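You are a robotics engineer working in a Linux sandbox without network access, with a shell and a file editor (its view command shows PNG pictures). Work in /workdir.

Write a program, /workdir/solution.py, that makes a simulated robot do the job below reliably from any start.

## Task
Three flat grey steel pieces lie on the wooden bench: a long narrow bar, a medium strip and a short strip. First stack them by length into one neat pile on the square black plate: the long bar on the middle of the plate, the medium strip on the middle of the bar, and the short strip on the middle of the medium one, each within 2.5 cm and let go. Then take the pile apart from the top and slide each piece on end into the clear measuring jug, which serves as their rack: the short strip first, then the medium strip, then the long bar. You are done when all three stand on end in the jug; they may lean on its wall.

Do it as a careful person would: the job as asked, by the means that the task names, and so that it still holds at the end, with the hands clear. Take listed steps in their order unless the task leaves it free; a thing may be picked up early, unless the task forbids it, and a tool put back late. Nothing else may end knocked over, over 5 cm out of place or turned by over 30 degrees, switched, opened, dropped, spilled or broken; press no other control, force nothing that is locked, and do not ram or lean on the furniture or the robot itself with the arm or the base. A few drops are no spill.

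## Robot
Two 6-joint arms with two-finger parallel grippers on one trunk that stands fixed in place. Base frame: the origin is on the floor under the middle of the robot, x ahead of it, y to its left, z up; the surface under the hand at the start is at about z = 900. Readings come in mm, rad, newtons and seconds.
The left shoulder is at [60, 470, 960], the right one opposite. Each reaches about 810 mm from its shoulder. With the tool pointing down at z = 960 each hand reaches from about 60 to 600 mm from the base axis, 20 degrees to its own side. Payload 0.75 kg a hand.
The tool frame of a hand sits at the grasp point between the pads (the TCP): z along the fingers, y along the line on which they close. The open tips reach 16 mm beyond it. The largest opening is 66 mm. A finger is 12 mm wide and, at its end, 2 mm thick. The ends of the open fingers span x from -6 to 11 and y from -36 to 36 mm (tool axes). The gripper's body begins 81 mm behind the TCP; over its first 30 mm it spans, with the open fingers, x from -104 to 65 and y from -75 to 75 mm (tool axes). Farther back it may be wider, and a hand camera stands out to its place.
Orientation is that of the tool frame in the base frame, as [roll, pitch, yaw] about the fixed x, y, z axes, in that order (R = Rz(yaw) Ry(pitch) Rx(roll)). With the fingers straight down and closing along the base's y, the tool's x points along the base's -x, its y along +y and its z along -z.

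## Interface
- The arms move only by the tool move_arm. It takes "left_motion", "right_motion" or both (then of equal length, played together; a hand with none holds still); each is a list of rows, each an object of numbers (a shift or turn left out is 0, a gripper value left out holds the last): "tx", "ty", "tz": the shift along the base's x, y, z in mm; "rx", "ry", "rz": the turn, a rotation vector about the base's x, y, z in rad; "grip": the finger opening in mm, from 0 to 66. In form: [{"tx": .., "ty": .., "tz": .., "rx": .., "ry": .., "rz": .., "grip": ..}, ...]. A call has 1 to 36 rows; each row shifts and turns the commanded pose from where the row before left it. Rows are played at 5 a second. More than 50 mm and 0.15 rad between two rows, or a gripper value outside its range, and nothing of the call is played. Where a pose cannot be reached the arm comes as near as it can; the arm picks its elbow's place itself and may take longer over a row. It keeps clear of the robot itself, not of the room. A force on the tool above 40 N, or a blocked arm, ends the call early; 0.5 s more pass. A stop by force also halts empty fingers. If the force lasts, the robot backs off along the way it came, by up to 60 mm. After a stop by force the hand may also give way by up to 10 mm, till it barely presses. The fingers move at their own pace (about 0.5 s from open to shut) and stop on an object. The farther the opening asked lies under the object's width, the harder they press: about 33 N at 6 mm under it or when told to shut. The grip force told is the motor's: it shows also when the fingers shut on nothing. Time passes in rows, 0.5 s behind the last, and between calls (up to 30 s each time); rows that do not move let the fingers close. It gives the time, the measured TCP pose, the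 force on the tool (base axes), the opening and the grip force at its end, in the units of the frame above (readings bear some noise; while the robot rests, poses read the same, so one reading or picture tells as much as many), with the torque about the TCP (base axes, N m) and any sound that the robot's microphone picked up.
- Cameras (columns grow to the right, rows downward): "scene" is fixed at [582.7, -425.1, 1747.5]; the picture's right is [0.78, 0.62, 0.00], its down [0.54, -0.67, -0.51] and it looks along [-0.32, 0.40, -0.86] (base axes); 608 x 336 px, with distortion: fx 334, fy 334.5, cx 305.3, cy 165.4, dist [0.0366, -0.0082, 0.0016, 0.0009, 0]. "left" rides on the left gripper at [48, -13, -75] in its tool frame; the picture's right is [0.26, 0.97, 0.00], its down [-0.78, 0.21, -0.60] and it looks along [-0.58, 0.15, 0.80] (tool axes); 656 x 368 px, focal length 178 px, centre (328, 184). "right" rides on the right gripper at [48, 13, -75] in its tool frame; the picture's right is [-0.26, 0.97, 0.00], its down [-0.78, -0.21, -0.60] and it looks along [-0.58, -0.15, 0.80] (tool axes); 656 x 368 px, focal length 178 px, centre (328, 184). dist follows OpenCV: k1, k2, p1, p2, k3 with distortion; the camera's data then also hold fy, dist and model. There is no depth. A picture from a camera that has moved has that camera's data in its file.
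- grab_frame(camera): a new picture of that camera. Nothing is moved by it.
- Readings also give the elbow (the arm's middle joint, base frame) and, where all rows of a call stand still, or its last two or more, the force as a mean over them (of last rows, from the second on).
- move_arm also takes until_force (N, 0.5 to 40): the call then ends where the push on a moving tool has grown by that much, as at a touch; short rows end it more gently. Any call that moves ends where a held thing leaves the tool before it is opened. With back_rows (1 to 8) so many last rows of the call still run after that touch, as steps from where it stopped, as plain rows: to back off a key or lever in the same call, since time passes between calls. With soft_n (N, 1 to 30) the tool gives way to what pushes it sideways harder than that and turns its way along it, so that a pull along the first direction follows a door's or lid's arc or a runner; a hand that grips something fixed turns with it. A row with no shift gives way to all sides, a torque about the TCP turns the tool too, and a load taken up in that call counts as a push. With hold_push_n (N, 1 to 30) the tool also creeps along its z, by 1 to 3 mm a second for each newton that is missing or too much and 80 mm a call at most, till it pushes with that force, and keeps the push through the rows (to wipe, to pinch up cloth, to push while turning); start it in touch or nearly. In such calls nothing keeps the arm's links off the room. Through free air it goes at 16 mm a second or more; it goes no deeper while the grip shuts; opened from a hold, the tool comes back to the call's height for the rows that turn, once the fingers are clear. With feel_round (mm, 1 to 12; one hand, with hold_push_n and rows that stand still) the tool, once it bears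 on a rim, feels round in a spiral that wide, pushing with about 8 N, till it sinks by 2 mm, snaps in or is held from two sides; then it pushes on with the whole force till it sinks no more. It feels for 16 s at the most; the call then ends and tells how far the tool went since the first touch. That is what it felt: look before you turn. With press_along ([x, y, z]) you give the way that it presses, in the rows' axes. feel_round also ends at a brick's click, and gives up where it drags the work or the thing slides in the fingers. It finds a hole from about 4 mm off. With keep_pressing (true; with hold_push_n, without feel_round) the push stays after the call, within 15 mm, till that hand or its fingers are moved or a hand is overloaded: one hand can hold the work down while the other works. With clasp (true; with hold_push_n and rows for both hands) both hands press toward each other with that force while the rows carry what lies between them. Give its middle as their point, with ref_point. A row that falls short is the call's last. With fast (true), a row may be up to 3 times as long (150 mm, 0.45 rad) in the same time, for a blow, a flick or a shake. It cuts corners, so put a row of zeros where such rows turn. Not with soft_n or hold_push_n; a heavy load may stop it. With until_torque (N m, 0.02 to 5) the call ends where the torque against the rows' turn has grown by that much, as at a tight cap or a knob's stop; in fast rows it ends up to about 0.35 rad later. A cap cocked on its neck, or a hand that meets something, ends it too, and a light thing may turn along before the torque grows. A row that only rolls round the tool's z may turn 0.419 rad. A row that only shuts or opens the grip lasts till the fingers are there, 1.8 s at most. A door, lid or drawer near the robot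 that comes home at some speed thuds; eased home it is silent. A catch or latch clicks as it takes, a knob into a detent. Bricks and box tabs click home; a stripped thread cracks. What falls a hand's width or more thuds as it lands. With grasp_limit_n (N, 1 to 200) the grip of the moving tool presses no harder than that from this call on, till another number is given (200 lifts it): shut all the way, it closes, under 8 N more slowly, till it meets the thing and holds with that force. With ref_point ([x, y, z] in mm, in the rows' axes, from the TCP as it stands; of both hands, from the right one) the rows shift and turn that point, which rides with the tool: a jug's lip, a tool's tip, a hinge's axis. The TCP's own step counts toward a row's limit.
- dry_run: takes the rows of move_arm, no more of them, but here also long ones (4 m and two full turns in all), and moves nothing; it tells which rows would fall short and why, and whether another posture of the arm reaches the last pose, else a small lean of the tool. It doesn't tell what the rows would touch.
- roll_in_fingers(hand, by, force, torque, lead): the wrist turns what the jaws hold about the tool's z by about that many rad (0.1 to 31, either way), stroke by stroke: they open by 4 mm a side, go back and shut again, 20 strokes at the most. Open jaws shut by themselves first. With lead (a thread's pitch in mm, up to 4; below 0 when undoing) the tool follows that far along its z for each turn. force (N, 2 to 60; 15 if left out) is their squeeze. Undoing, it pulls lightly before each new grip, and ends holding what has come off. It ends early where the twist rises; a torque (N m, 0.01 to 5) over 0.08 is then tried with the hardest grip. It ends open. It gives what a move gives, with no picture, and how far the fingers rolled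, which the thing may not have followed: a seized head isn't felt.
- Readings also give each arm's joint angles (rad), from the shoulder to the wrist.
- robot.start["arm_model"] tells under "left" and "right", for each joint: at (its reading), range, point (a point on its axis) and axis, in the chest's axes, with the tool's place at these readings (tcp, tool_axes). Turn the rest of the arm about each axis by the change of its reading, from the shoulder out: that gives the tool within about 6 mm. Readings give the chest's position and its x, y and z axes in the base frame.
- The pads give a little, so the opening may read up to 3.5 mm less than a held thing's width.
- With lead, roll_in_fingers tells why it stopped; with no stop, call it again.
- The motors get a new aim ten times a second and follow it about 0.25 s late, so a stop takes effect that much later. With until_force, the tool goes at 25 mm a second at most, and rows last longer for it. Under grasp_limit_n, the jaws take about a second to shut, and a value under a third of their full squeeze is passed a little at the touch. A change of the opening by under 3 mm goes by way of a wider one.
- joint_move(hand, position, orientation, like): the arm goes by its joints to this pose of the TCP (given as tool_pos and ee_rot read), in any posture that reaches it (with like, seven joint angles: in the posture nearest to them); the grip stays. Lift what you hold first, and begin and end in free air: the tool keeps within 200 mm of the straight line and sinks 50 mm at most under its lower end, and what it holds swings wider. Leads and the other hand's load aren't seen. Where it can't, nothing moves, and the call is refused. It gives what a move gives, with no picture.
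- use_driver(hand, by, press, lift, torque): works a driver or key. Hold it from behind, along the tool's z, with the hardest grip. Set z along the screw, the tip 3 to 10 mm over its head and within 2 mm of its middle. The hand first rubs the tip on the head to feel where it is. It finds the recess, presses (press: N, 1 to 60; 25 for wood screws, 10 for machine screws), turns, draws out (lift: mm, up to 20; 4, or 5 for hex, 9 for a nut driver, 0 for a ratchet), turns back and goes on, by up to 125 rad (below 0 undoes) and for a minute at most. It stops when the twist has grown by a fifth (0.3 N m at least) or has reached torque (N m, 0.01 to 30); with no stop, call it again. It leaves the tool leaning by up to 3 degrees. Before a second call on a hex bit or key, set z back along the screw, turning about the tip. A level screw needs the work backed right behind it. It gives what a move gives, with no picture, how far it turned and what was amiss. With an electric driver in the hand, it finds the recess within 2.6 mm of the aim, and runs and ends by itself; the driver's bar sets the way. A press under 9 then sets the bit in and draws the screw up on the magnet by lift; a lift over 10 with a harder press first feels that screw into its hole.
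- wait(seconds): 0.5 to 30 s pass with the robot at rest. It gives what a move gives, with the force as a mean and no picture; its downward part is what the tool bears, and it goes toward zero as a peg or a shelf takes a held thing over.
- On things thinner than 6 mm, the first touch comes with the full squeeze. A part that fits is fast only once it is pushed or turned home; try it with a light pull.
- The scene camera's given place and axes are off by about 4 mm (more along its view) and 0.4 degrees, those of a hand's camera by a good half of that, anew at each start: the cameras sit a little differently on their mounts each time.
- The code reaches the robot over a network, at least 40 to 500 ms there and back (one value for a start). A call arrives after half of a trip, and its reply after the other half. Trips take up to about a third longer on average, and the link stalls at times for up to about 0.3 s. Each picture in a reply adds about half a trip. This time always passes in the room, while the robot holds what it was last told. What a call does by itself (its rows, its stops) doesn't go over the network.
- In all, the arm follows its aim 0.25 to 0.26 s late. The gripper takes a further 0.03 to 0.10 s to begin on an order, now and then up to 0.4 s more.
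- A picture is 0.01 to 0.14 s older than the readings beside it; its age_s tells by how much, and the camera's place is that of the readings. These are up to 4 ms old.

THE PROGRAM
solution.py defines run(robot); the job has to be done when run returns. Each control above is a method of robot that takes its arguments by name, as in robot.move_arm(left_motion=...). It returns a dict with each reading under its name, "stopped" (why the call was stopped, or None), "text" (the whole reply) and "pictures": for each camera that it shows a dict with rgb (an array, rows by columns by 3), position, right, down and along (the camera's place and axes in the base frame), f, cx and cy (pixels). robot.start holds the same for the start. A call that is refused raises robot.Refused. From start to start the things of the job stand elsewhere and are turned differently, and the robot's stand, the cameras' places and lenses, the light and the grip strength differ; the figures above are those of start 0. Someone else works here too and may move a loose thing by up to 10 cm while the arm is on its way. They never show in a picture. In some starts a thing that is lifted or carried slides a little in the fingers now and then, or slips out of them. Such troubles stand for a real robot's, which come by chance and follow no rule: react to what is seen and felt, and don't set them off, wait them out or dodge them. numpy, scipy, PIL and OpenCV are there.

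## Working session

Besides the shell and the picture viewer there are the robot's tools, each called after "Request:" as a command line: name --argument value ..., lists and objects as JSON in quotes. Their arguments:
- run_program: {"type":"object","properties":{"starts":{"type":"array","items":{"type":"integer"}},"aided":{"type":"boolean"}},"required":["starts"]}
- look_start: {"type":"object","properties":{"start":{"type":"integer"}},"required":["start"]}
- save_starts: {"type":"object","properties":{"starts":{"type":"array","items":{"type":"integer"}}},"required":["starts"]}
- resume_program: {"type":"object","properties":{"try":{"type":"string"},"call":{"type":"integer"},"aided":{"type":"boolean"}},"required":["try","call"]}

Start 0 reads:
clock: 0.0
left_tool_pos: [287.3, 42.3, 1088.6]
left_ee_rot: [3.128, -0.007, 3.14]
left_contact_force: [0.8, 0.2, -0.4]
left_wrist_torque: [-0.06, 0.02, -0.02]
left_gripper_width: 65.7
left_finger_force: 0.1
left_joint angles: [1.082, 0.538, 0.0, 0.688, 0.0, 1.93, 1.08]
left_elbow: [156.3, 291.3, 1187.7]
right_tool_pos: [369.0, -288.9, 1091.6]
right_ee_rot: [-3.139, -0.009, -3.14]
right_contact_force: [0.2, -0.1, 1.6]
right_wrist_torque: [-0.01, 0.06, 0.01]
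right_gripper_width: 66.0
right_finger_force: 0.0
right_joint angles: [0.529, 0.007, 0.0, 1.457, 0.002, 1.686, 0.527]
right_elbow: [113.6, -440.2, 1260.6]
chest position: [0.0, 0.1, 960.1]
chest axes: [[1.0, -0.0004, 0.0], [0.0004, 1.0, 0.0], [0.0, 0.0, 1.0]]
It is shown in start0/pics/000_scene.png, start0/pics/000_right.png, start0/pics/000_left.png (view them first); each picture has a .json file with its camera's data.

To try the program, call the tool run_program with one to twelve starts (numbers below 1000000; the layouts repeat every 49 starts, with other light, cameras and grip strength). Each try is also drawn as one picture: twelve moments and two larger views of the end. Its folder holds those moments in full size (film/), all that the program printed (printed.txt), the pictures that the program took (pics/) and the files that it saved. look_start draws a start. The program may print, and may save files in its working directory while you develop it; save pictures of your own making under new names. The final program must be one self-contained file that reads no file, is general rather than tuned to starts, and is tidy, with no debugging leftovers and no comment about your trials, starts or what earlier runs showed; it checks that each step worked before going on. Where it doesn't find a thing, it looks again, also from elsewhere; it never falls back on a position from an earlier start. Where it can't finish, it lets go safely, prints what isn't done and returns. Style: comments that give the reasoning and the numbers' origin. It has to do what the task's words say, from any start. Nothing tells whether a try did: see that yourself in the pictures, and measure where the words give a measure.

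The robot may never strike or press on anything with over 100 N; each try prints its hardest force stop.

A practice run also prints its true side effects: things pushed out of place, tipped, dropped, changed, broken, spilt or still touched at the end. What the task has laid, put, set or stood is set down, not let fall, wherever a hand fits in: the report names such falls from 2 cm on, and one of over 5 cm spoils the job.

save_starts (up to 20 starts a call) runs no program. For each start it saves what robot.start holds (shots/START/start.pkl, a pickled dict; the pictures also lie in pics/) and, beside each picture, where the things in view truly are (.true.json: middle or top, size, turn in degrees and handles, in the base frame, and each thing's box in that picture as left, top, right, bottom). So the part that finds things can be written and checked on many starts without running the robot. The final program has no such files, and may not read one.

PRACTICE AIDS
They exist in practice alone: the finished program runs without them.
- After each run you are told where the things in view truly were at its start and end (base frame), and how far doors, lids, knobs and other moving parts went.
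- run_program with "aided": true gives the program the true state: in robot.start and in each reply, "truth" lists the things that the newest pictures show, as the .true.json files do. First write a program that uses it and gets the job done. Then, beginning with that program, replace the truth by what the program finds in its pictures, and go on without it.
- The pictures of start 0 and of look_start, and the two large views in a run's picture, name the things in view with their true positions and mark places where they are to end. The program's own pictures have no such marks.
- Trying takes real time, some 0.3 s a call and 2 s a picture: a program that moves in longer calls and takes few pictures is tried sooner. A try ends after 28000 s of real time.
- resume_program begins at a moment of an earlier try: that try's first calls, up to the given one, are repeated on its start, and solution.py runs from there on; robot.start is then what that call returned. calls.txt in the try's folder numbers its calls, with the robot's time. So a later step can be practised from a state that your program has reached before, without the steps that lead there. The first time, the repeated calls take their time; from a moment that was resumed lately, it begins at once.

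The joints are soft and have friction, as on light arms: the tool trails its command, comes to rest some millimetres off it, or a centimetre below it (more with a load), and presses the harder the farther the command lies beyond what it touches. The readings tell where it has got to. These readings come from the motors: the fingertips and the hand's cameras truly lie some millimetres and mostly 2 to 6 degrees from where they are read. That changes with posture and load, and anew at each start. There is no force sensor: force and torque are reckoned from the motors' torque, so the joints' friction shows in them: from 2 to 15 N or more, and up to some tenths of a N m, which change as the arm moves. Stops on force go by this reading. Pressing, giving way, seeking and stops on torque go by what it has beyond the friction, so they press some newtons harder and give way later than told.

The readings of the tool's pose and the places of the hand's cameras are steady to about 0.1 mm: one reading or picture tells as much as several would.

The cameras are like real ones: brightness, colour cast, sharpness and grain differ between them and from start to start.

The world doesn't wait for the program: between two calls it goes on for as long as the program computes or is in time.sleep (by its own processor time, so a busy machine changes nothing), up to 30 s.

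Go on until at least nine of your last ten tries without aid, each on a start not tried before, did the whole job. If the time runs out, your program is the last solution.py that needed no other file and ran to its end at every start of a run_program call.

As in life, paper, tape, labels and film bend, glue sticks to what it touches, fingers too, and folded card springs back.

```bash
cd /workdir; ls -laR . | head -50; for f in start0/pics/*.json; do echo $f; cat $f; echo; done; nproc; free -g; python3 -c "import cv2, scipy, numpy; print(cv2.__version__, scipy.__version__, numpy.__version__)"
```

```text
.:
total 16
drwxr-xr-x  4 agent agent 4096 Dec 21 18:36 .
drwxr-xr-x 22 root  root  4096 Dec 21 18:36 ..
drwxr-xr-x  2 agent agent 4096 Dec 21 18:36 pics
drwxr-xr-x  3 agent agent 4096 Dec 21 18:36 start0

./pics:
total 8
drwxr-xr-x 2 agent agent 4096 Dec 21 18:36 .
drwxr-xr-x 4 agent agent 4096 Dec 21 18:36 ..

./start0:
total 12
drwxr-xr-x 3 agent agent 4096 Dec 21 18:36 .
drwxr-xr-x 4 agent agent 4096 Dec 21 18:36 ..
drwxr-xr-x 2 agent agent 4096 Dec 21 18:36 pics

./start0/pics:
total 904
drwxr-xr-x 2 agent agent   4096 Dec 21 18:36 .
drwxr-xr-x 3 agent agent   4096 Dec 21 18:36 ..
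-rw-r--r-- 1 agent agent    191 Jan  1  1970 000_left.json
-rw-r--r-- 1 agent agent 324578 Jan  1  1970 000_left.png
-rw-r--r-- 1 agent agent    199 Jan  1  1970 000_right.json
-rw-r--r-- 1 agent agent 278006 Jan  1  1970 000_right.png
-rw-r--r-- 1 agent agent    273 Jan  1  1970 000_scene.json
-rw-r--r-- 1 agent agent 296291 Jan  1  1970 000_scene.png
start0/pics/000_left.json
{"position": [239.6, 29.3, 1164.3], "right": [-0.2537, 0.9672, 0.016], "down": [0.78, 0.1947, 0.5947], "along": [0.572, 0.1633, -0.8038], "f": 177.9, "cx": 328.0, "cy": 184.0, "age_s": 0.026}
start0/pics/000_right.json
{"position": [321.8, -277.9, 1167.6], "right": [0.2545, 0.9671, -0.0029], "down": [0.7808, -0.2037, 0.5906], "along": [0.5706, -0.1525, -0.8069], "f": 177.9, "cx": 328.0, "cy": 184.0, "age_s": 0.026}
start0/pics/000_scene.json
{"position": [582.7, -425.1, 1747.5], "right": [0.7806, 0.625, 0.0], "down": [0.5385, -0.6726, -0.5075], "along": [-0.3172, 0.3962, -0.8617], "f": 334.0, "cx": 305.3, "cy": 165.4, "fy": 334.5, "dist": [0.0366, -0.0082, 0.0016, 0.0009, 0], "model": "radial", "age_s": 0.108}
2
               total        used        free      shared  buff/cache   available
Mem:               3           0           3           0           0           3
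Swap:              0           0           0
4.12.0 1.16.1 2.3.5
```

View /workdir/start0/pics/000_scene.png

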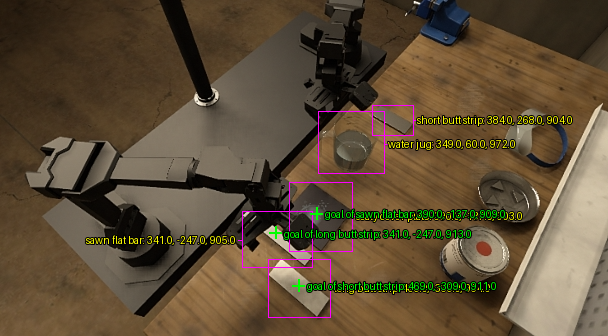

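View /workdir/start0/pics/000_right.png

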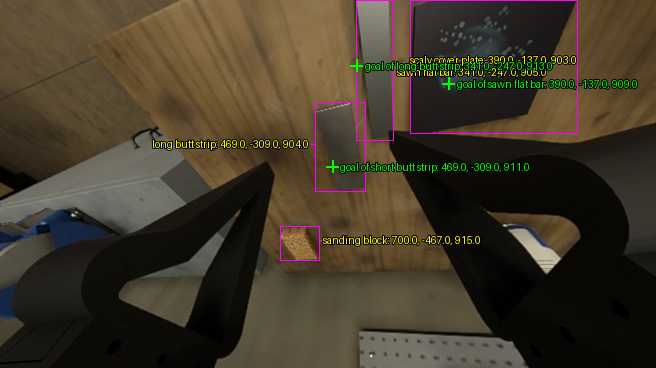

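View /workdir/start0/pics/000_left.png

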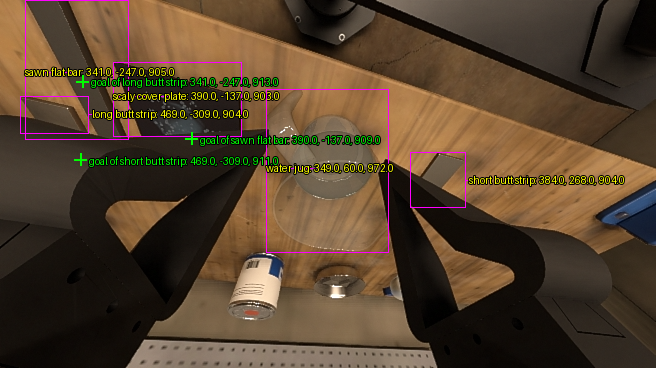

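Request:
save_starts --starts '[0,1,2,3,4,5,6,7,8,9,10,11,12,13,14,15,16,17,18,19]'

```text
shots/0: start.pkl, pics/000_scene.true.json, pics/000_right.true.json, pics/000_left.true.json
shots/1: start.pkl, pics/000_scene.true.json, pics/000_right.true.json, pics/000_left.true.json
shots/2: start.pkl, pics/000_scene.true.json, pics/000_right.true.json, pics/000_left.true.json
shots/3: start.pkl, pics/000_scene.true.json, pics/000_right.true.json, pics/000_left.true.json
shots/4: start.pkl, pics/000_scene.true.json, pics/000_right.true.json, pics/000_left.true.json
shots/5: start.pkl, pics/000_scene.true.json, pics/000_right.true.json, pics/000_left.true.json
shots/6: start.pkl, pics/000_scene.true.json, pics/000_right.true.json, pics/000_left.true.json
shots/7: start.pkl, pics/000_scene.true.json, pics/000_right.true.json, pics/000_left.true.json
shots/8: start.pkl, pics/000_scene.true.json, pics/000_right.true.json, pics/000_left.true.json
shots/9: start.pkl, pics/000_scene.true.json, pics/000_right.true.json, pics/000_left.true.json
shots/10: start.pkl, pics/000_scene.true.json, pics/000_right.true.json, pics/000_left.true.json
shots/11: start.pkl, pics/000_scene.true.json, pics/000_right.true.json, pics/000_left.true.json
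shots/12: start.pkl, pics/000_scene.true.json, pics/000_right.true.json, pics/000_left.true.json
shots/13: start.pkl, pics/000_scene.true.json, pics/000_right.true.json, pics/000_left.true.json
shots/14: start.pkl, pics/000_scene.true.json, pics/000_right.true.json, pics/000_left.true.json
shots/15: start.pkl, pics/000_scene.true.json, pics/000_right.true.json, pics/000_left.true.json
shots/16: start.pkl, pics/000_scene.true.json, pics/000_right.true.json, pics/000_left.true.json
shots/17: start.pkl, pics/000_scene.true.json, pics/000_right.true.json, pics/000_left.true.json
shots/18: start.pkl, pics/000_scene.true.json, pics/000_right.true.json, pics/000_left.true.json
shots/19: start.pkl, pics/000_scene.true.json, pics/000_right.true.json, pics/000_left.true.json
```

```bash
cd /workdir; ls shots/0 shots/0/pics; cat shots/0/pics/000_scene.true.json; echo; python3 -c "
import pickle,pprint
s=pickle.load(open('shots/0/start.pkl','rb'))
for k,v in s.items():
    if k=='pictures':
        for c,p in v.items():
            print(c,{a:(b if a!='rgb' else b.shape) for a,b in p.items()})
    else:
        print(k,':',end=' ');pprint.pprint(v,width=200)
"
```

```text
shots/0:
pics
start.pkl

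shots/0/pics:
000_left.json
000_left.png
000_left.true.json
000_right.json
000_right.png
000_right.true.json
000_scene.json
000_scene.png
000_scene.true.json
{"time_s": 0.0, "things": [{"name": "sawn flat bar", "centre": [341.0, -247.0, 905.0], "size": [220.0, 30.0, 10.0], "yaw": 180.0, "tilt": 0, "foot_top_z": [900.0, 910.0], "box": [242, 211, 312, 267]}, {"name": "scaly cover plate", "centre": [390.0, -137.0, 903.0], "size": [140.0, 140.0, 6.0], "yaw": 180.0, "tilt": 0, "foot_top_z": [900.0, 906.0], "box": [289, 182, 352, 251]}, {"name": "long butt strip", "centre": [469.0, -309.0, 904.0], "size": [150.0, 50.0, 8.0], "yaw": 180.0, "tilt": 0, "foot_top_z": [900.0, 908.0], "box": [268, 259, 330, 317]}, {"name": "short butt strip", "centre": [384.0, 268.0, 904.0], "size": [120.0, 50.0, 8.0], "yaw": 180.0, "tilt": 0, "foot_top_z": [900.0, 908.0], "box": [372, 105, 413, 135]}, {"name": "water jug", "centre": [349.0, 60.0, 972.0], "size": [173.0, 120.0, 145.0], "yaw": -136.0, "tilt": 0, "foot_top_z": [900.0, 1045.0], "handles": [[291.0, 4.0, 980.0]], "box": [318, 111, 384, 173]}, {"name": "sanding block", "centre": [700.0, -467.0, 915.0], "size": [110.0, 62.0, 30.0], "yaw": 180.0, "tilt": 0, "foot_top_z": [900.0, 930.0]}]}
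stopped : None
text : ('clock: 0.0\n'
 'left_tool_pos: [287.3, 42.3, 1088.6]\n'
 'left_ee_rot: [3.128, -0.007, 3.14]\n'
 'left_contact_force: [0.8, 0.2, -0.4]\n'
 'left_wrist_torque: [-0.06, 0.02, -0.02]\n'
 'left_gripper_width: 65.7\n'
 'left_finger_force: 0.1\n'
 'left_joint angles: [1.082, 0.538, 0.0, 0.688, 0.0, 1.93, 1.08]\n'
 'left_elbow: [156.3, 291.3, 1187.7]\n'
 'right_tool_pos: [369.0, -288.9, 1091.6]\n'
 'right_ee_rot: [-3.139, -0.009, -3.14]\n'
 'right_contact_force: [0.2, -0.1, 1.6]\n'
 'right_wrist_torque: [-0.01, 0.06, 0.01]\n'
 'right_gripper_width: 66.0\n'
 'right_finger_force: 0.0\n'
 'right_joint angles: [0.529, 0.007, 0.0, 1.457, 0.002, 1.686, 0.527]\n'
 'right_elbow: [113.6, -440.2, 1260.6]\n'
 'chest position: [0.0, 0.1, 960.1]\n'
 'chest axes: [[1.0, -0.0004, 0.0], [0.0004, 1.0, 0.0], [0.0, 0.0, 1.0]]')
clock : 0.0
left_tool_pos : [287.3, 42.3, 1088.6]
left_ee_rot : [3.128, -0.007, 3.14]
left_contact_force : [0.8, 0.2, -0.4]
left_wrist_torque : [-0.06, 0.02, -0.02]
left_gripper_width : 65.7
left_finger_force : 0.1
left_joint angles : [1.082, 0.538, 0.0, 0.688, 0.0, 1.93, 1.08]
left_elbow : [156.3, 291.3, 1187.7]
right_tool_pos : [369.0, -288.9, 1091.6]
right_ee_rot : [-3.139, -0.009, -3.14]
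right_contact_force : [0.2, -0.1, 1.6]
right_wrist_torque : [-0.01, 0.06, 0.01]
right_gripper_width : 66.0
right_finger_force : 0.0
right_joint angles : [0.529, 0.007, 0.0, 1.457, 0.002, 1.686, 0.527]
right_elbow : [113.6, -440.2, 1260.6]
chest position : [0.0, 0.1, 960.1]
chest axes : [[1.0, -0.0004, 0.0], [0.0004, 1.0, 0.0], [0.0, 0.0, 1.0]]
scene {'position': array([ 582.7, -425.1, 1747.5]), 'right': array([0.7806, 0.625 , 0.    ]), 'down': array([ 0.5385, -0.6726, -0.5075]), 'along': array([-0.3172,  0.3962, -0.8617]), 'f': 334.0, 'cx': 305.3, 'cy': 165.4, 'fy': 334.5, 'dist': array([ 0.0366, -0.0082,  0.0016,  0.0009,  0.    ]), 'model': 'radial', 'age_s': 0.108, 'rgb': (336, 608, 3)}
right {'position': array([ 321.8, -277.9, 1167.6]), 'right': array([ 0.2545,  0.9671, -0.0029]), 'down': array([ 0.7808, -0.2037,  0.5906]), 'along': array([ 0.5706, -0.1525, -0.8069]), 'f': 177.9, 'cx': 328.0, 'cy': 184.0, 'age_s': 0.026, 'rgb': (368, 656, 3)}
left {'position': array([ 239.6,   29.3, 1164.3]), 'right': array([-0.2537,  0.9672,  0.016 ]), 'down': array([0.78  , 0.1947, 0.5947]), 'along': array([ 0.572 ,  0.1633, -0.8038]), 'f': 177.9, 'cx': 328.0, 'cy': 184.0, 'age_s': 0.026, 'rgb': (368, 656, 3)}
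arm_model : {'left': {'at': [1.08228, 0.53826, 0.0, 0.68783, 0.00035, 1.93068, 1.07966],
          'axis': [[0.0, 0.0, -1.0], [0.883, 0.4693, 0.0], [0.0, 0.0, 0.0], [0.883, 0.4693, 0.0], [-0.4417, 0.8311, -0.3379], [0.8831, 0.4693, -0.0003], [0.0074, -0.0132, 0.9999]],
          'point': [[60.0, 470.0, -48.0], [60.0, 470.0, 0.0], [60.0, 470.0, 0.0], [156.2, 289.0, 227.0], [244.5, 122.8, 294.6], [288.7, 39.7, 328.4], [287.9, 41.1, 223.7]],
          'range': [[-3.05433, 3.05433], [-1.81514, 1.22173], [0.0, 0.0], [0.03491, 3.10669], [-3.05433, 3.05433], [-1.8326, 2.19911], [-3.05433, 3.05433]],
          'slides': [False, False, False, False, False, False, False],
          'tcp': [287.3, 42.4, 128.7],
          'tool_axes': [[-1.0, 0.0019, 0.0066], [0.002, 0.9999, 0.0132], [-0.0066, 0.0132, -0.9999]]},
 'right': {'at': [0.52901, 0.00716, 0.0, 1.45805, 0.00227, 1.68529, 0.52674],
           'axis': [[0.0, 0.0, 1.0], [-0.5047, 0.8633, 0.0], [0.0, 0.0, 0.0], [-0.5047, 0.8633, 0.0], [0.8585, 0.5018, 0.1054], [-0.5049, 0.8632, 0.0023], [-0.0089, -0.0025, -1.0]],
           'point': [[60.0, -470.0, -48.1], [60.0, -470.0, 0.0], [60.0, -470.0, 0.0], [113.2, -438.9, 299.6], [285.0, -338.5, 320.7], [370.8, -288.3, 331.2], [369.9, -288.6, 226.5]],
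           'range': [[-3.05433, 3.05433], [-1.81514, 1.22173], [0.0, 0.0], [0.03491, 3.10669], [-3.05433, 3.05433], [-1.8326, 2.19911], [-3.05433, 3.05433]],
           'slides': [False, False, False, False, False, False, False],
           'tcp': [369.1, -288.8, 131.5],
           'tool_axes': [[-1.0, -0.0017, 0.0081], [-0.0017, 1.0, -0.0025], [-0.0081, -0.0025, -1.0]]}}
```

Request:
save_starts --starts '[20,21,22,23,24,25,26,27,28,29,30,31,32,33,34,35,36,37,38,39]'

```text
shots/20: start.pkl, pics/000_scene.true.json, pics/000_right.true.json, pics/000_left.true.json
shots/21: start.pkl, pics/000_scene.true.json, pics/000_right.true.json, pics/000_left.true.json
shots/22: start.pkl, pics/000_scene.true.json, pics/000_right.true.json, pics/000_left.true.json
shots/23: start.pkl, pics/000_scene.true.json, pics/000_right.true.json, pics/000_left.true.json
shots/24: start.pkl, pics/000_scene.true.json, pics/000_right.true.json, pics/000_left.true.json
shots/25: start.pkl, pics/000_scene.true.json, pics/000_right.true.json, pics/000_left.true.json
shots/26: start.pkl, pics/000_scene.true.json, pics/000_right.true.json, pics/000_left.true.json
shots/27: start.pkl, pics/000_scene.true.json, pics/000_right.true.json, pics/000_left.true.json
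shots/28: start.pkl, pics/000_scene.true.json, pics/000_right.true.json, pics/000_left.true.json
shots/29: start.pkl, pics/000_scene.true.json, pics/000_right.true.json, pics/000_left.true.json
shots/30: start.pkl, pics/000_scene.true.json, pics/000_right.true.json, pics/000_left.true.json
shots/31: start.pkl, pics/000_scene.true.json, pics/000_right.true.json, pics/000_left.true.json
shots/32: start.pkl, pics/000_scene.true.json, pics/000_right.true.json, pics/000_left.true.json
shots/33: start.pkl, pics/000_scene.true.json, pics/000_right.true.json, pics/000_left.true.json
shots/34: start.pkl, pics/000_scene.true.json, pics/000_right.true.json, pics/000_left.true.json
shots/35: start.pkl, pics/000_scene.true.json, pics/000_right.true.json, pics/000_left.true.json
shots/36: start.pkl, pics/000_scene.true.json, pics/000_right.true.json, pics/000_left.true.json
shots/37: start.pkl, pics/000_scene.true.json, pics/000_right.true.json, pics/000_left.true.json
shots/38: start.pkl, pics/000_scene.true.json, pics/000_right.true.json, pics/000_left.true.json
shots/39: start.pkl, pics/000_scene.true.json, pics/000_right.true.json, pics/000_left.true.json
```

Request:
save_starts --starts '[40,41,42,43,44,45,46,47,48]'

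```text
shots/40: start.pkl, pics/000_scene.true.json, pics/000_right.true.json, pics/000_left.true.json
shots/41: start.pkl, pics/000_scene.true.json, pics/000_right.true.json, pics/000_left.true.json
shots/42: start.pkl, pics/000_scene.true.json, pics/000_right.true.json, pics/000_left.true.json
shots/43: start.pkl, pics/000_scene.true.json, pics/000_right.true.json, pics/000_left.true.json
shots/44: start.pkl, pics/000_scene.true.json, pics/000_right.true.json, pics/000_left.true.json
shots/45: start.pkl, pics/000_scene.true.json, pics/000_right.true.json, pics/000_left.true.json
shots/46: start.pkl, pics/000_scene.true.json, pics/000_right.true.json, pics/000_left.true.json
shots/47: start.pkl, pics/000_scene.true.json, pics/000_right.true.json, pics/000_left.true.json
shots/48: start.pkl, pics/000_scene.true.json, pics/000_right.true.json, pics/000_left.true.json
```

```bash
cd /workdir; cat > tab.py <<'E'
import json,pickle,numpy as np
for i in range(49):
    s=pickle.load(open(f'shots/{i}/start.pkl','rb'))
    T={}
    for c in ['scene','left','right']:
        for t in json.load(open(f'shots/{i}/pics/000_{c}.true.json'))['things']:
            T[t['name']]=t
    print(i,'L',np.round(s['left_tool_pos']),'R',np.round(s['right_tool_pos']),'cam',np.round(s['pictures']['scene']['position']), s['pictures']['scene']['rgb'].shape, round(s['pictures']['scene']['f']), s['pictures']['left']['rgb'].shape,round(s['pictures']['left']['f']))
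    print('    ',' | '.join(f"{n.split()[0]}:{t['centre'][0]:.0f},{t['centre'][1]:.0f},{t['centre'][2]:.0f} y{t['yaw']:.0f} {'x'.join(str(int(a)) for a in t['size'])}" for n,t in T.items()))
E
python3 tab.py
```

```text
0 L [ 287.   42. 1089.] R [ 369. -289. 1092.] cam [ 583. -425. 1748.] (336, 608, 3) 334 (368, 656, 3) 178
     sawn:341,-247,905 y180 220x30x10 | scaly:390,-137,903 y180 140x140x6 | long:469,-309,904 y180 150x50x8 | short:384,268,904 y180 120x50x8 | water:349,60,972 y-136 173x120x145 | sanding:700,-467,915 y180 110x62x30
1 L [ 345.  335. 1091.] R [ 290.  -20. 1089.] cam [ 676. -608. 1934.] (336, 608, 3) 449 (368, 656, 3) 178Traceback (most recent call last):
  File "/workdir/tab.py", line 9, in <module>
    print('    ',' | '.join(f"{n.split()[0]}:{t['centre'][0]:.0f},{t['centre'][1]:.0f},{t['centre'][2]:.0f} y{t['yaw']:.0f} {'x'.join(str(int(a)) for a in t['size'])}" for n,t in T.items()))
                 ~~~~~~~~~~^^^^^^^^^^^^^^^^^^^^^^^^^^^^^^^^^^^^^^^^^^^^^^^^^^^^^^^^^^^^^^^^^^^^^^^^^^^^^^^^^^^^^^^^^^^^^^^^^^^^^^^^^^^^^^^^^^^^^^^^^^^^^^^^^^^^^^^^^^^^^^^^^^^^^^^^^^^^^^^^^^
  File "/workdir/tab.py", line 9, in <genexpr>
    print('    ',' | '.join(f"{n.split()[0]}:{t['centre'][0]:.0f},{t['centre'][1]:.0f},{t['centre'][2]:.0f} y{t['yaw']:.0f} {'x'.join(str(int(a)) for a in t['size'])}" for n,t in T.items()))
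                                                                                                              ~^^^^^^^
KeyError: 'yaw'
```

```bash
cd /workdir; mkdir -p dev; cat > mont.py <<'E'
import cv2,numpy as np,pickle,sys
def mont(ims,cols):
    h=max(i.shape[0] for i in ims);w=max(i.shape[1] for i in ims)
    rows=(len(ims)+cols-1)//cols
    M=np.zeros((rows*h,cols*w,3),np.uint8)
    for k,i in enumerate(ims):
        M[k//cols*h:k//cols*h+i.shape[0],k%cols*w:k%cols*w+i.shape[1]]=i
    return M
if __name__=='__main__':
  for c in ['scene','left','right']:
    for b in range(0,49,12):
        ims=[]
        for i in range(b,min(49,b+12)):
            im=pickle.load(open(f'shots/{i}/start.pkl','rb'))['pictures'][c]['rgb'][:,:,::-1].copy()
            cv2.putText(im,str(i),(5,25),0,0.8,(0,255,255),2)
            ims.append(im)
        cv2.imwrite(f'dev/m_{c}_{b}.png',mont(ims,3))
E
python3 mont.py
```

```text
(no output)
```

```bash
cd /workdir; cat shots/1/pics/000_scene.true.json; echo; cat > tab.py <<'E'
import json,pickle,numpy as np
for i in range(49):
    s=pickle.load(open(f'shots/{i}/start.pkl','rb'))
    T={}
    for c in ['scene','left','right']:
        for t in json.load(open(f'shots/{i}/pics/000_{c}.true.json'))['things']:
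            T[t['name']]=t
    print(i,'L',np.round(s['left_tool_pos']),'R',np.round(s['right_tool_pos']),'cam',np.round(s['pictures']['scene']['position']), round(s['pictures']['scene']['f']))
    print('    ',' | '.join(f"{n.split()[0]}:{t['centre'][0]:.0f},{t['centre'][1]:.0f} y{t.get('yaw')} {'x'.join(str(int(a)) for a in t['size'])}" for n,t in T.items()))
E
python3 tab.py
```

```text
{"time_s": 0.0, "things": [{"name": "sawn flat bar", "centre": [375.0, -52.0, 905.0], "size": [220.0, 30.0, 10.0], "yaw": 180.0, "tilt": 0, "foot_top_z": [900.0, 910.0], "box": [271, 213, 350, 259]}, {"name": "scaly cover plate", "centre": [421.0, 67.0, 903.0], "size": [140.0, 140.0, 6.0], "yaw": -7.0, "tilt": 0, "foot_top_z": [900.0, 906.0], "box": [310, 182, 380, 241]}, {"name": "long butt strip", "centre": [486.0, -132.0, 904.0], "size": [150.0, 50.0, 8.0], "yaw": 180.0, "tilt": 0, "foot_top_z": [900.0, 908.0], "box": [302, 257, 365, 302]}, {"name": "short butt strip", "centre": [381.0, 456.0, 904.0], "size": [120.0, 50.0, 8.0], "yaw": 180.0, "tilt": 0, "foot_top_z": [900.0, 908.0], "box": [367, 109, 407, 132]}, {"name": "water jug", "centre": [416.0, 296.0, 972.0], "size": [173.0, 120.0, 145.0], "yaw": 121.0, "tilt": 0, "foot_top_z": [900.0, 1045.0], "handles": [[375.0, 366.0, 980.0]], "box": [361, 106, 405, 171]}, {"name": "vice jaw", "centre": [255.0, 720.0, 970.0], "moves": "slides", "axis": [-1.0, 0.0, 0.0], "now": -0.0, "shut_open": [0.0, 80.0], "box": [375, 24, 419, 72]}, {"name": "safety goggles", "centre": [760.0, 400.0, 937.0], "size": [164.0, 159.0, 76.0], "yaw": -90.0, "tilt": 1, "foot_top_z": [899.0, 976.0], "box": [472, 141, 527, 198]}, {"name": "vice screw bar", "centre": [180.0, 720.0, 946.0], "handles": [[178.0, 720.0, 946.0]], "moves": "turns", "axis": [1.0, 0.0,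 0.0], "pivot": [196.0, 720.0, 946.0], "now": -0.0, "shut_open": [0.0, 200.0], "box": [354, 46, 365, 61]}, {"name": "steel offcut", "centre": [737.0, 183.0, 918.0], "size": [34.0, 28.0, 8.0], "yaw": -110.0, "tilt": 0, "foot_top_z": [914.0, 922.0], "box": [463, 217, 477, 227]}]}
0 L [ 287.   42. 1089.] R [ 369. -289. 1092.] cam [ 583. -425. 1748.] 334
     sawn:341,-247 y180.0 220x30x10 | scaly:390,-137 y180.0 140x140x6 | long:469,-309 y180.0 150x50x8 | short:384,268 y180.0 120x50x8 | water:349,60 y-136.0 173x120x145 | sanding:700,-467 y180.0 110x62x30
1 L [ 345.  335. 1091.] R [ 290.  -20. 1089.] cam [ 676. -608. 1934.] 449Traceback (most recent call last):
  File "/workdir/tab.py", line 9, in <module>
    print('    ',' | '.join(f"{n.split()[0]}:{t['centre'][0]:.0f},{t['centre'][1]:.0f} y{t.get('yaw')} {'x'.join(str(int(a)) for a in t['size'])}" for n,t in T.items()))
                 ~~~~~~~~~~^^^^^^^^^^^^^^^^^^^^^^^^^^^^^^^^^^^^^^^^^^^^^^^^^^^^^^^^^^^^^^^^^^^^^^^^^^^^^^^^^^^^^^^^^^^^^^^^^^^^^^^^^^^^^^^^^^^^^^^^^^^^^^^^^^^^^^^^^^^^^
  File "/workdir/tab.py", line 9, in <genexpr>
    print('    ',' | '.join(f"{n.split()[0]}:{t['centre'][0]:.0f},{t['centre'][1]:.0f} y{t.get('yaw')} {'x'.join(str(int(a)) for a in t['size'])}" for n,t in T.items()))
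                                                                                                                                      ~^^^^^^^^
KeyError: 'size'
```

View /workdir/dev/m_scene_0.png

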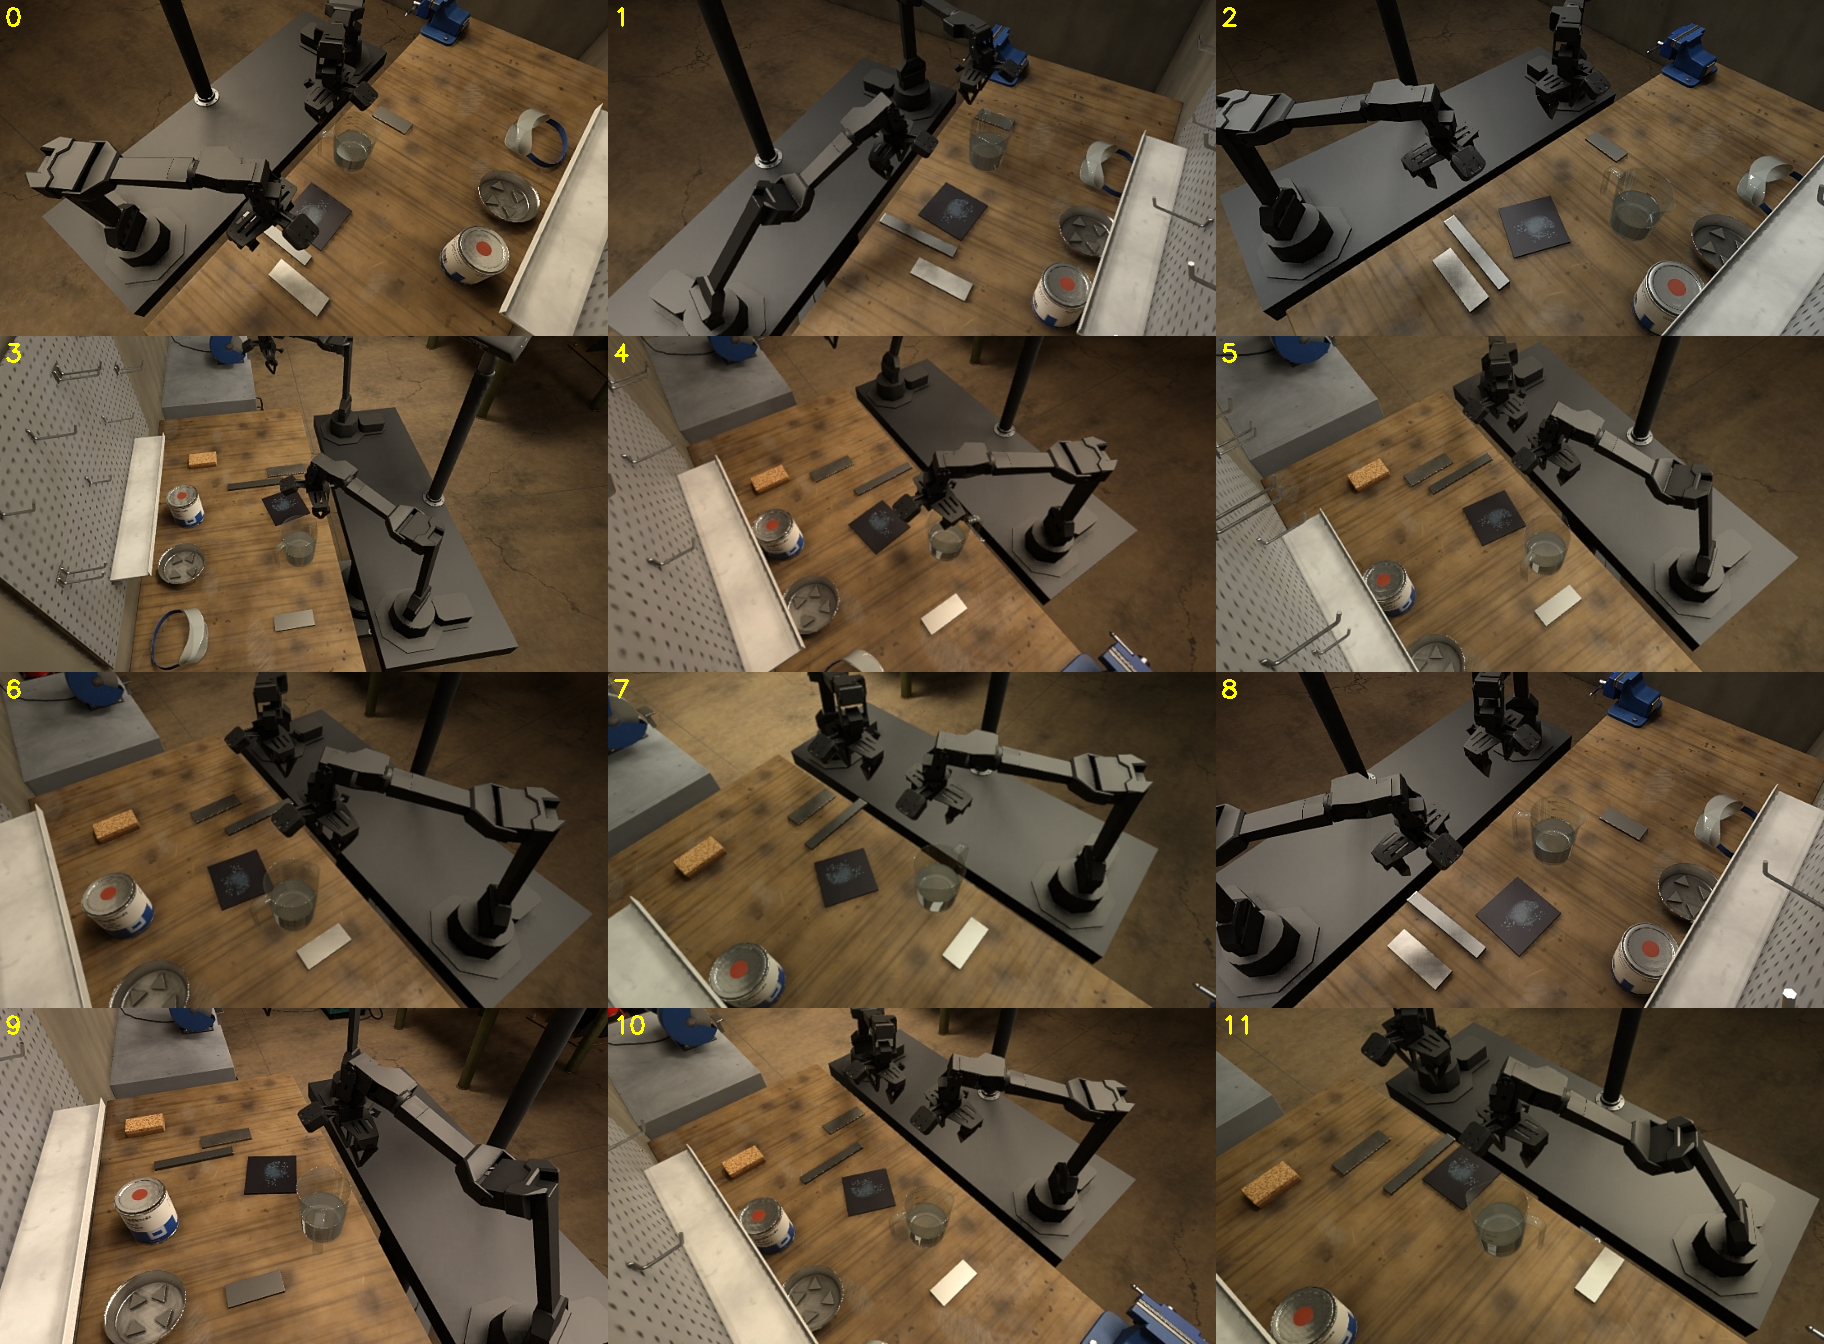

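```bash
cd /workdir; cat > tab.py <<'E'
import json,pickle,numpy as np
names=set()
for i in range(49):
    s=pickle.load(open(f'shots/{i}/start.pkl','rb'))
    T={}
    for c in ['scene','left','right']:
        for t in json.load(open(f'shots/{i}/pics/000_{c}.true.json'))['things']:
            T[t['name']]=t
    names|=set(T)
    print(i,'L',np.round(s['left_tool_pos']).astype(int),'R',np.round(s['right_tool_pos']).astype(int),end=' ')
    print(' | '.join(f"{n.split()[0][:4]}:{T[n]['centre'][0]:.0f},{T[n]['centre'][1]:.0f} y{T[n].get('yaw'):.0f}" for n in ['sawn flat bar','long butt strip','short butt strip','scaly cover plate','water jug','sanding block'] if n in T))
print(names)
E
python3 tab.py
```

```text
0 L [ 287   42 1089] R [ 369 -289 1092] sawn:341,-247 y180 | long:469,-309 y180 | shor:384,268 y180 | scal:390,-137 y180 | wate:349,60 y-136 | sand:700,-467 y180
1 L [ 345  335 1091] R [ 290  -20 1089] sawn:375,-52 y180 | long:486,-132 y180 | shor:381,456 y180 | scal:421,67 y-7 | wate:416,296 y121
2 L [ 311  170 1090] R [ 316 -162 1090] sawn:397,-174 y-180 | long:430,-238 y-180 | shor:369,313 y-180 | scal:432,-25 y-23 | wate:566,160 y-179
3 L [ 309  173 1090] R [ 365 -671 1074] sawn:497,-128 y-180 | long:371,-184 y-180 | shor:428,444 y-180 | scal:395,-1 y-74 | wate:388,226 y32
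4 L [ 393  303 1091] R [ 301 -470 1158] sawn:374,-10 y-180 | long:503,-152 y-180 | shor:479,472 y-180 | scal:484,143 y-172 | wate:343,321 y162
5 L [ 274   95 1121] R [ 269 -108 1121] sawn:394,-193 y180 | long:467,-268 y180 | shor:423,315 y180 | scal:403,-3 y81 | wate:382,197 y15
6 L [ 310  172 1091] R [ 277  -89 1090] sawn:335,-123 y180 | long:430,-230 y180 | shor:407,307 y180 | scal:483,38 y-9 | wate:435,198 y0
7 L [ 259  130 1090] R [ 275  -94 1119] sawn:336,-162 y-180 | long:338,-269 y-180 | shor:389,332 y-180 | scal:444,-14 y-120 | wate:320,205 y176
8 L [ 265  119 1111] R [ 314 -165 1090] sawn:363,-189 y180 | long:376,-280 y180 | shor:532,314 y180 | scal:477,-68 y-5 | wate:420,118 y-149
9 L [ 284   59 1089] R [ 300 -743 1085] sawn:640,-218 y180 | long:541,-281 y180 | shor:553,220 y180 | scal:443,-94 y165 | wate:372,123 y65
10 L [ 281  215 1128] R [ 286  -48 1090] sawn:491,-69 y180 | long:356,-202 y180 | shor:475,454 y180 | scal:472,93 y-117 | wate:445,300 y-21
11 L [ 288   30 1089] R [ 270 -229 1144] sawn:354,-228 y180 | long:424,-373 y180 | shor:316,286 y180 | scal:316,-120 y180 | wate:378,80 y106
12 L [ 289   31 1088] R [ 300 -189 1091] sawn:516,-243 y180 | long:533,-408 y180 | shor:345,179 y180 | scal:427,-117 y-98 | wate:478,60 y-166
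13 L [ 280   77 1090] R [ 304 -182 1090] sawn:496,-238 y-180 | long:379,-389 y-180 | shor:453,253 y-180 | scal:436,-73 y-138 | wate:436,116 y176
14 L [ 300  470 1158] R [ 270 -229 1168] sawn:375,-354 y180 | long:360,-441 y180 | shor:477,199 y180 | scal:413,-209 y-178 | wate:429,9 y-30
15 L [ 274   96 1090] R [ 311 -171 1118] sawn:526,-258 y180 | long:547,-310 y180 | shor:415,288 y180 | scal:355,-100 y112 | wate:476,102 y-99
16 L [ 265  118 1090] R [ 262 -126 1090] sawn:351,-181 y180 | long:522,-261 y180 | shor:320,359 y180 | scal:359,-61 y174 | wate:482,119 y-91
17 L [ 268  112 1121] R [ 313 -734 1078] sawn:637,-246 y-180 | long:562,-341 y-180 | shor:607,320 y-180 | scal:612,-94 y-158 | wate:596,189 y170
18 L [ 276   91 1090] R [ 300 -189 1091] sawn:348,-215 y-180 | long:416,-377 y-180 | shor:326,281 y-180 | scal:366,-95 y8 | wate:538,51 y-104
19 L [ 304  183 1090] R [ 274  -94 1090] sawn:454,-119 y180 | long:506,-206 y180 | shor:421,422 y180 | scal:356,-20 y180 | wate:495,137 y5
20 L [ 311  170 1090] R [ 287  -42 1089] sawn:453,-116 y180 | long:466,-185 y180 | shor:374,334 y180 | scal:328,71 y160 | wate:552,261 y-2
21 L [ 286   50 1089] R [ 314 -163 1090] sawn:475,-256 y-180 | long:476,-331 y-180 | shor:492,282 y-180 | scal:325,-127 y-142 | wate:534,72 y-72
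22 L [ 264  121 1112] R [ 335 -710 1078] sawn:457,-132 y180 | long:458,-288 y180 | shor:513,316 y180 | scal:396,-6 y11 | wate:308,193 y101
23 L [ 271  104 1125] R [ 337 -708 1078] sawn:525,-156 y-180 | long:496,-281 y-180 | shor:443,378 y-180 | scal:440,-35 y-97 | wate:368,164 y-60
24 L [ 267  114 1090] R [ 279  -77 1089] sawn:349,-127 y180 | long:367,-278 y180 | shor:476,342 y180 | scal:390,-14 y180 | wate:367,160 y164
25 L [ 301  188 1091] R [ 284  -59 1090] sawn:439,-81 y-180 | long:349,-206 y-180 | shor:531,341 y-180 | scal:406,40 y-18 | wate:338,274 y-100
26 L [ 278   83 1089] R [ 282 -760 1079] sawn:478,-208 y180 | long:379,-378 y180 | shor:477,230 y180 | scal:319,-73 y-4 | wate:490,48 y-107
27 L [ 304  181 1130] R [ 284  -61 1089] sawn:347,-61 y-180 | long:379,-164 y-180 | shor:389,390 y-180 | scal:493,69 y136 | wate:435,241 y0
28 L [ 275   93 1089] R [ 301 -187 1090] sawn:413,-200 y-180 | long:424,-262 y-180 | shor:463,281 y-180 | scal:393,-82 y-3 | wate:502,127 y7
29 L [ 294  198 1124] R [ 353 -688 1078] sawn:487,-178 y-180 | long:501,-270 y-180 | shor:564,368 y-180 | scal:518,59 y-70 | wate:382,300 y133
30 L [ 312  169 1091] R [ 360 -677 1079] sawn:544,-132 y-180 | long:486,-199 y-180 | shor:520,406 y-180 | scal:513,51 y-107 | wate:472,234 y-17
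31 L [ 267  114 1090] R [ 335 -711 1077] sawn:493,-184 y-180 | long:318,-248 y-180 | shor:408,340 y-180 | scal:415,-55 y8 | wate:442,190 y-64
32 L [ 281   74 1090] R [ 327 -260 1092] sawn:511,-278 y-180 | long:495,-432 y-180 | shor:473,171 y-180 | scal:525,-123 y27 | wate:495,60 y0
33 L [ 349  231 1090] R [ 280  -78 1120] sawn:401,-116 y180 | long:441,-171 y180 | shor:301,337 y180 | scal:373,60 y118 | wate:509,243 y10
34 L [ 268  111 1113] R [ 341 -704 1078] sawn:565,-152 y-180 | long:436,-250 y-180 | shor:365,324 y-180 | scal:471,-23 y-122 | wate:532,215 y-98
35 L [ 316  160 1090] R [ 281  -72 1090] sawn:393,-145 y180 | long:553,-258 y180 | shor:476,374 y180 | scal:468,-28 y-13 | wate:505,237 y12
36 L [ 285   56 1089] R [ 297 -294 1140] sawn:544,-322 y-180 | long:512,-389 y-180 | shor:381,199 y-180 | scal:403,-167 y111 | wate:467,21 y19
37 L [ 284   57 1089] R [ 345 -237 1091] sawn:555,-193 y-180 | long:518,-383 y-180 | shor:409,235 y-180 | scal:441,-89 y-90 | wate:486,86 y-176
38 L [ 288   31 1089] R [ 356 -398 1092] sawn:437,-369 y-180 | long:370,-435 y-180 | shor:406,189 y-180 | scal:450,-218 y-151 | wate:378,33 y35
39 L [ 283   63 1090] R [ 240 -670 1116] sawn:503,-272 y180 | long:548,-367 y180 | shor:555,303 y180 | scal:531,-42 y109 | wate:535,147 y8
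40 L [ 289   30 1088] R [ 295 -196 1131] sawn:446,-281 y180 | long:424,-367 y180 | shor:384,250 y180 | scal:360,-147 y12 | wate:439,109 y-108
41 L [ 289   25 1089] R [ 262 -774 1078] sawn:567,-322 y-180 | long:388,-398 y-180 | shor:515,238 y-180 | scal:555,-199 y-153 | wate:579,52 y-33
42 L [ 270  107 1089] R [ 307 -739 1076] sawn:509,-260 y180 | long:360,-326 y180 | shor:516,302 y180 | scal:472,-97 y-132 | wate:514,196 y-3
43 L [ 275  224 1144] R [ 287  -43 1089] sawn:457,-33 y180 | long:477,-133 y180 | shor:381,430 y180 | scal:526,95 y12 | wate:495,301 y20
44 L [ 331  323 1141] R [ 398 -606 1083] sawn:487,-22 y180 | long:330,-107 y180 | shor:427,481 y180 | scal:460,122 y-13 | wate:376,334 y153
45 L [ 278   84 1089] R [ 316 -161 1090] sawn:570,-144 y180 | long:491,-316 y180 | shor:380,337 y180 | scal:338,-94 y-90 | wate:369,128 y-18
46 L [ 330  256 1091] R [ 286  -47 1089] sawn:510,-76 y-180 | long:347,-171 y-180 | shor:473,454 y-180 | scal:347,47 y106 | wate:352,287 y-27
47 L [ 266  116 1090] R [ 323 -724 1078] sawn:423,-190 y180 | long:479,-303 y180 | shor:436,326 y180 | scal:446,-57 y-14 | wate:529,193 y82
48 L [ 278   81 1090] R [ 300 -746 1080] sawn:547,-205 y180 | long:424,-302 y180 | shor:381,247 y180 | scal:327,-95 y-163 | wate:460,113 y-97
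{'vice screw bar', 'right fitting bench drawer', 'vice jaw', 'sawn flat bar', 'bench grinder switch', 'water jug', 'sanding block', 'scrap dish', 'steel offcut', 'bench grinder wheels', 'lid', 'safety goggles', 'long butt strip', 'short butt strip', 'scaly cover plate', 'jug', 'left fitting bench drawer'}
```

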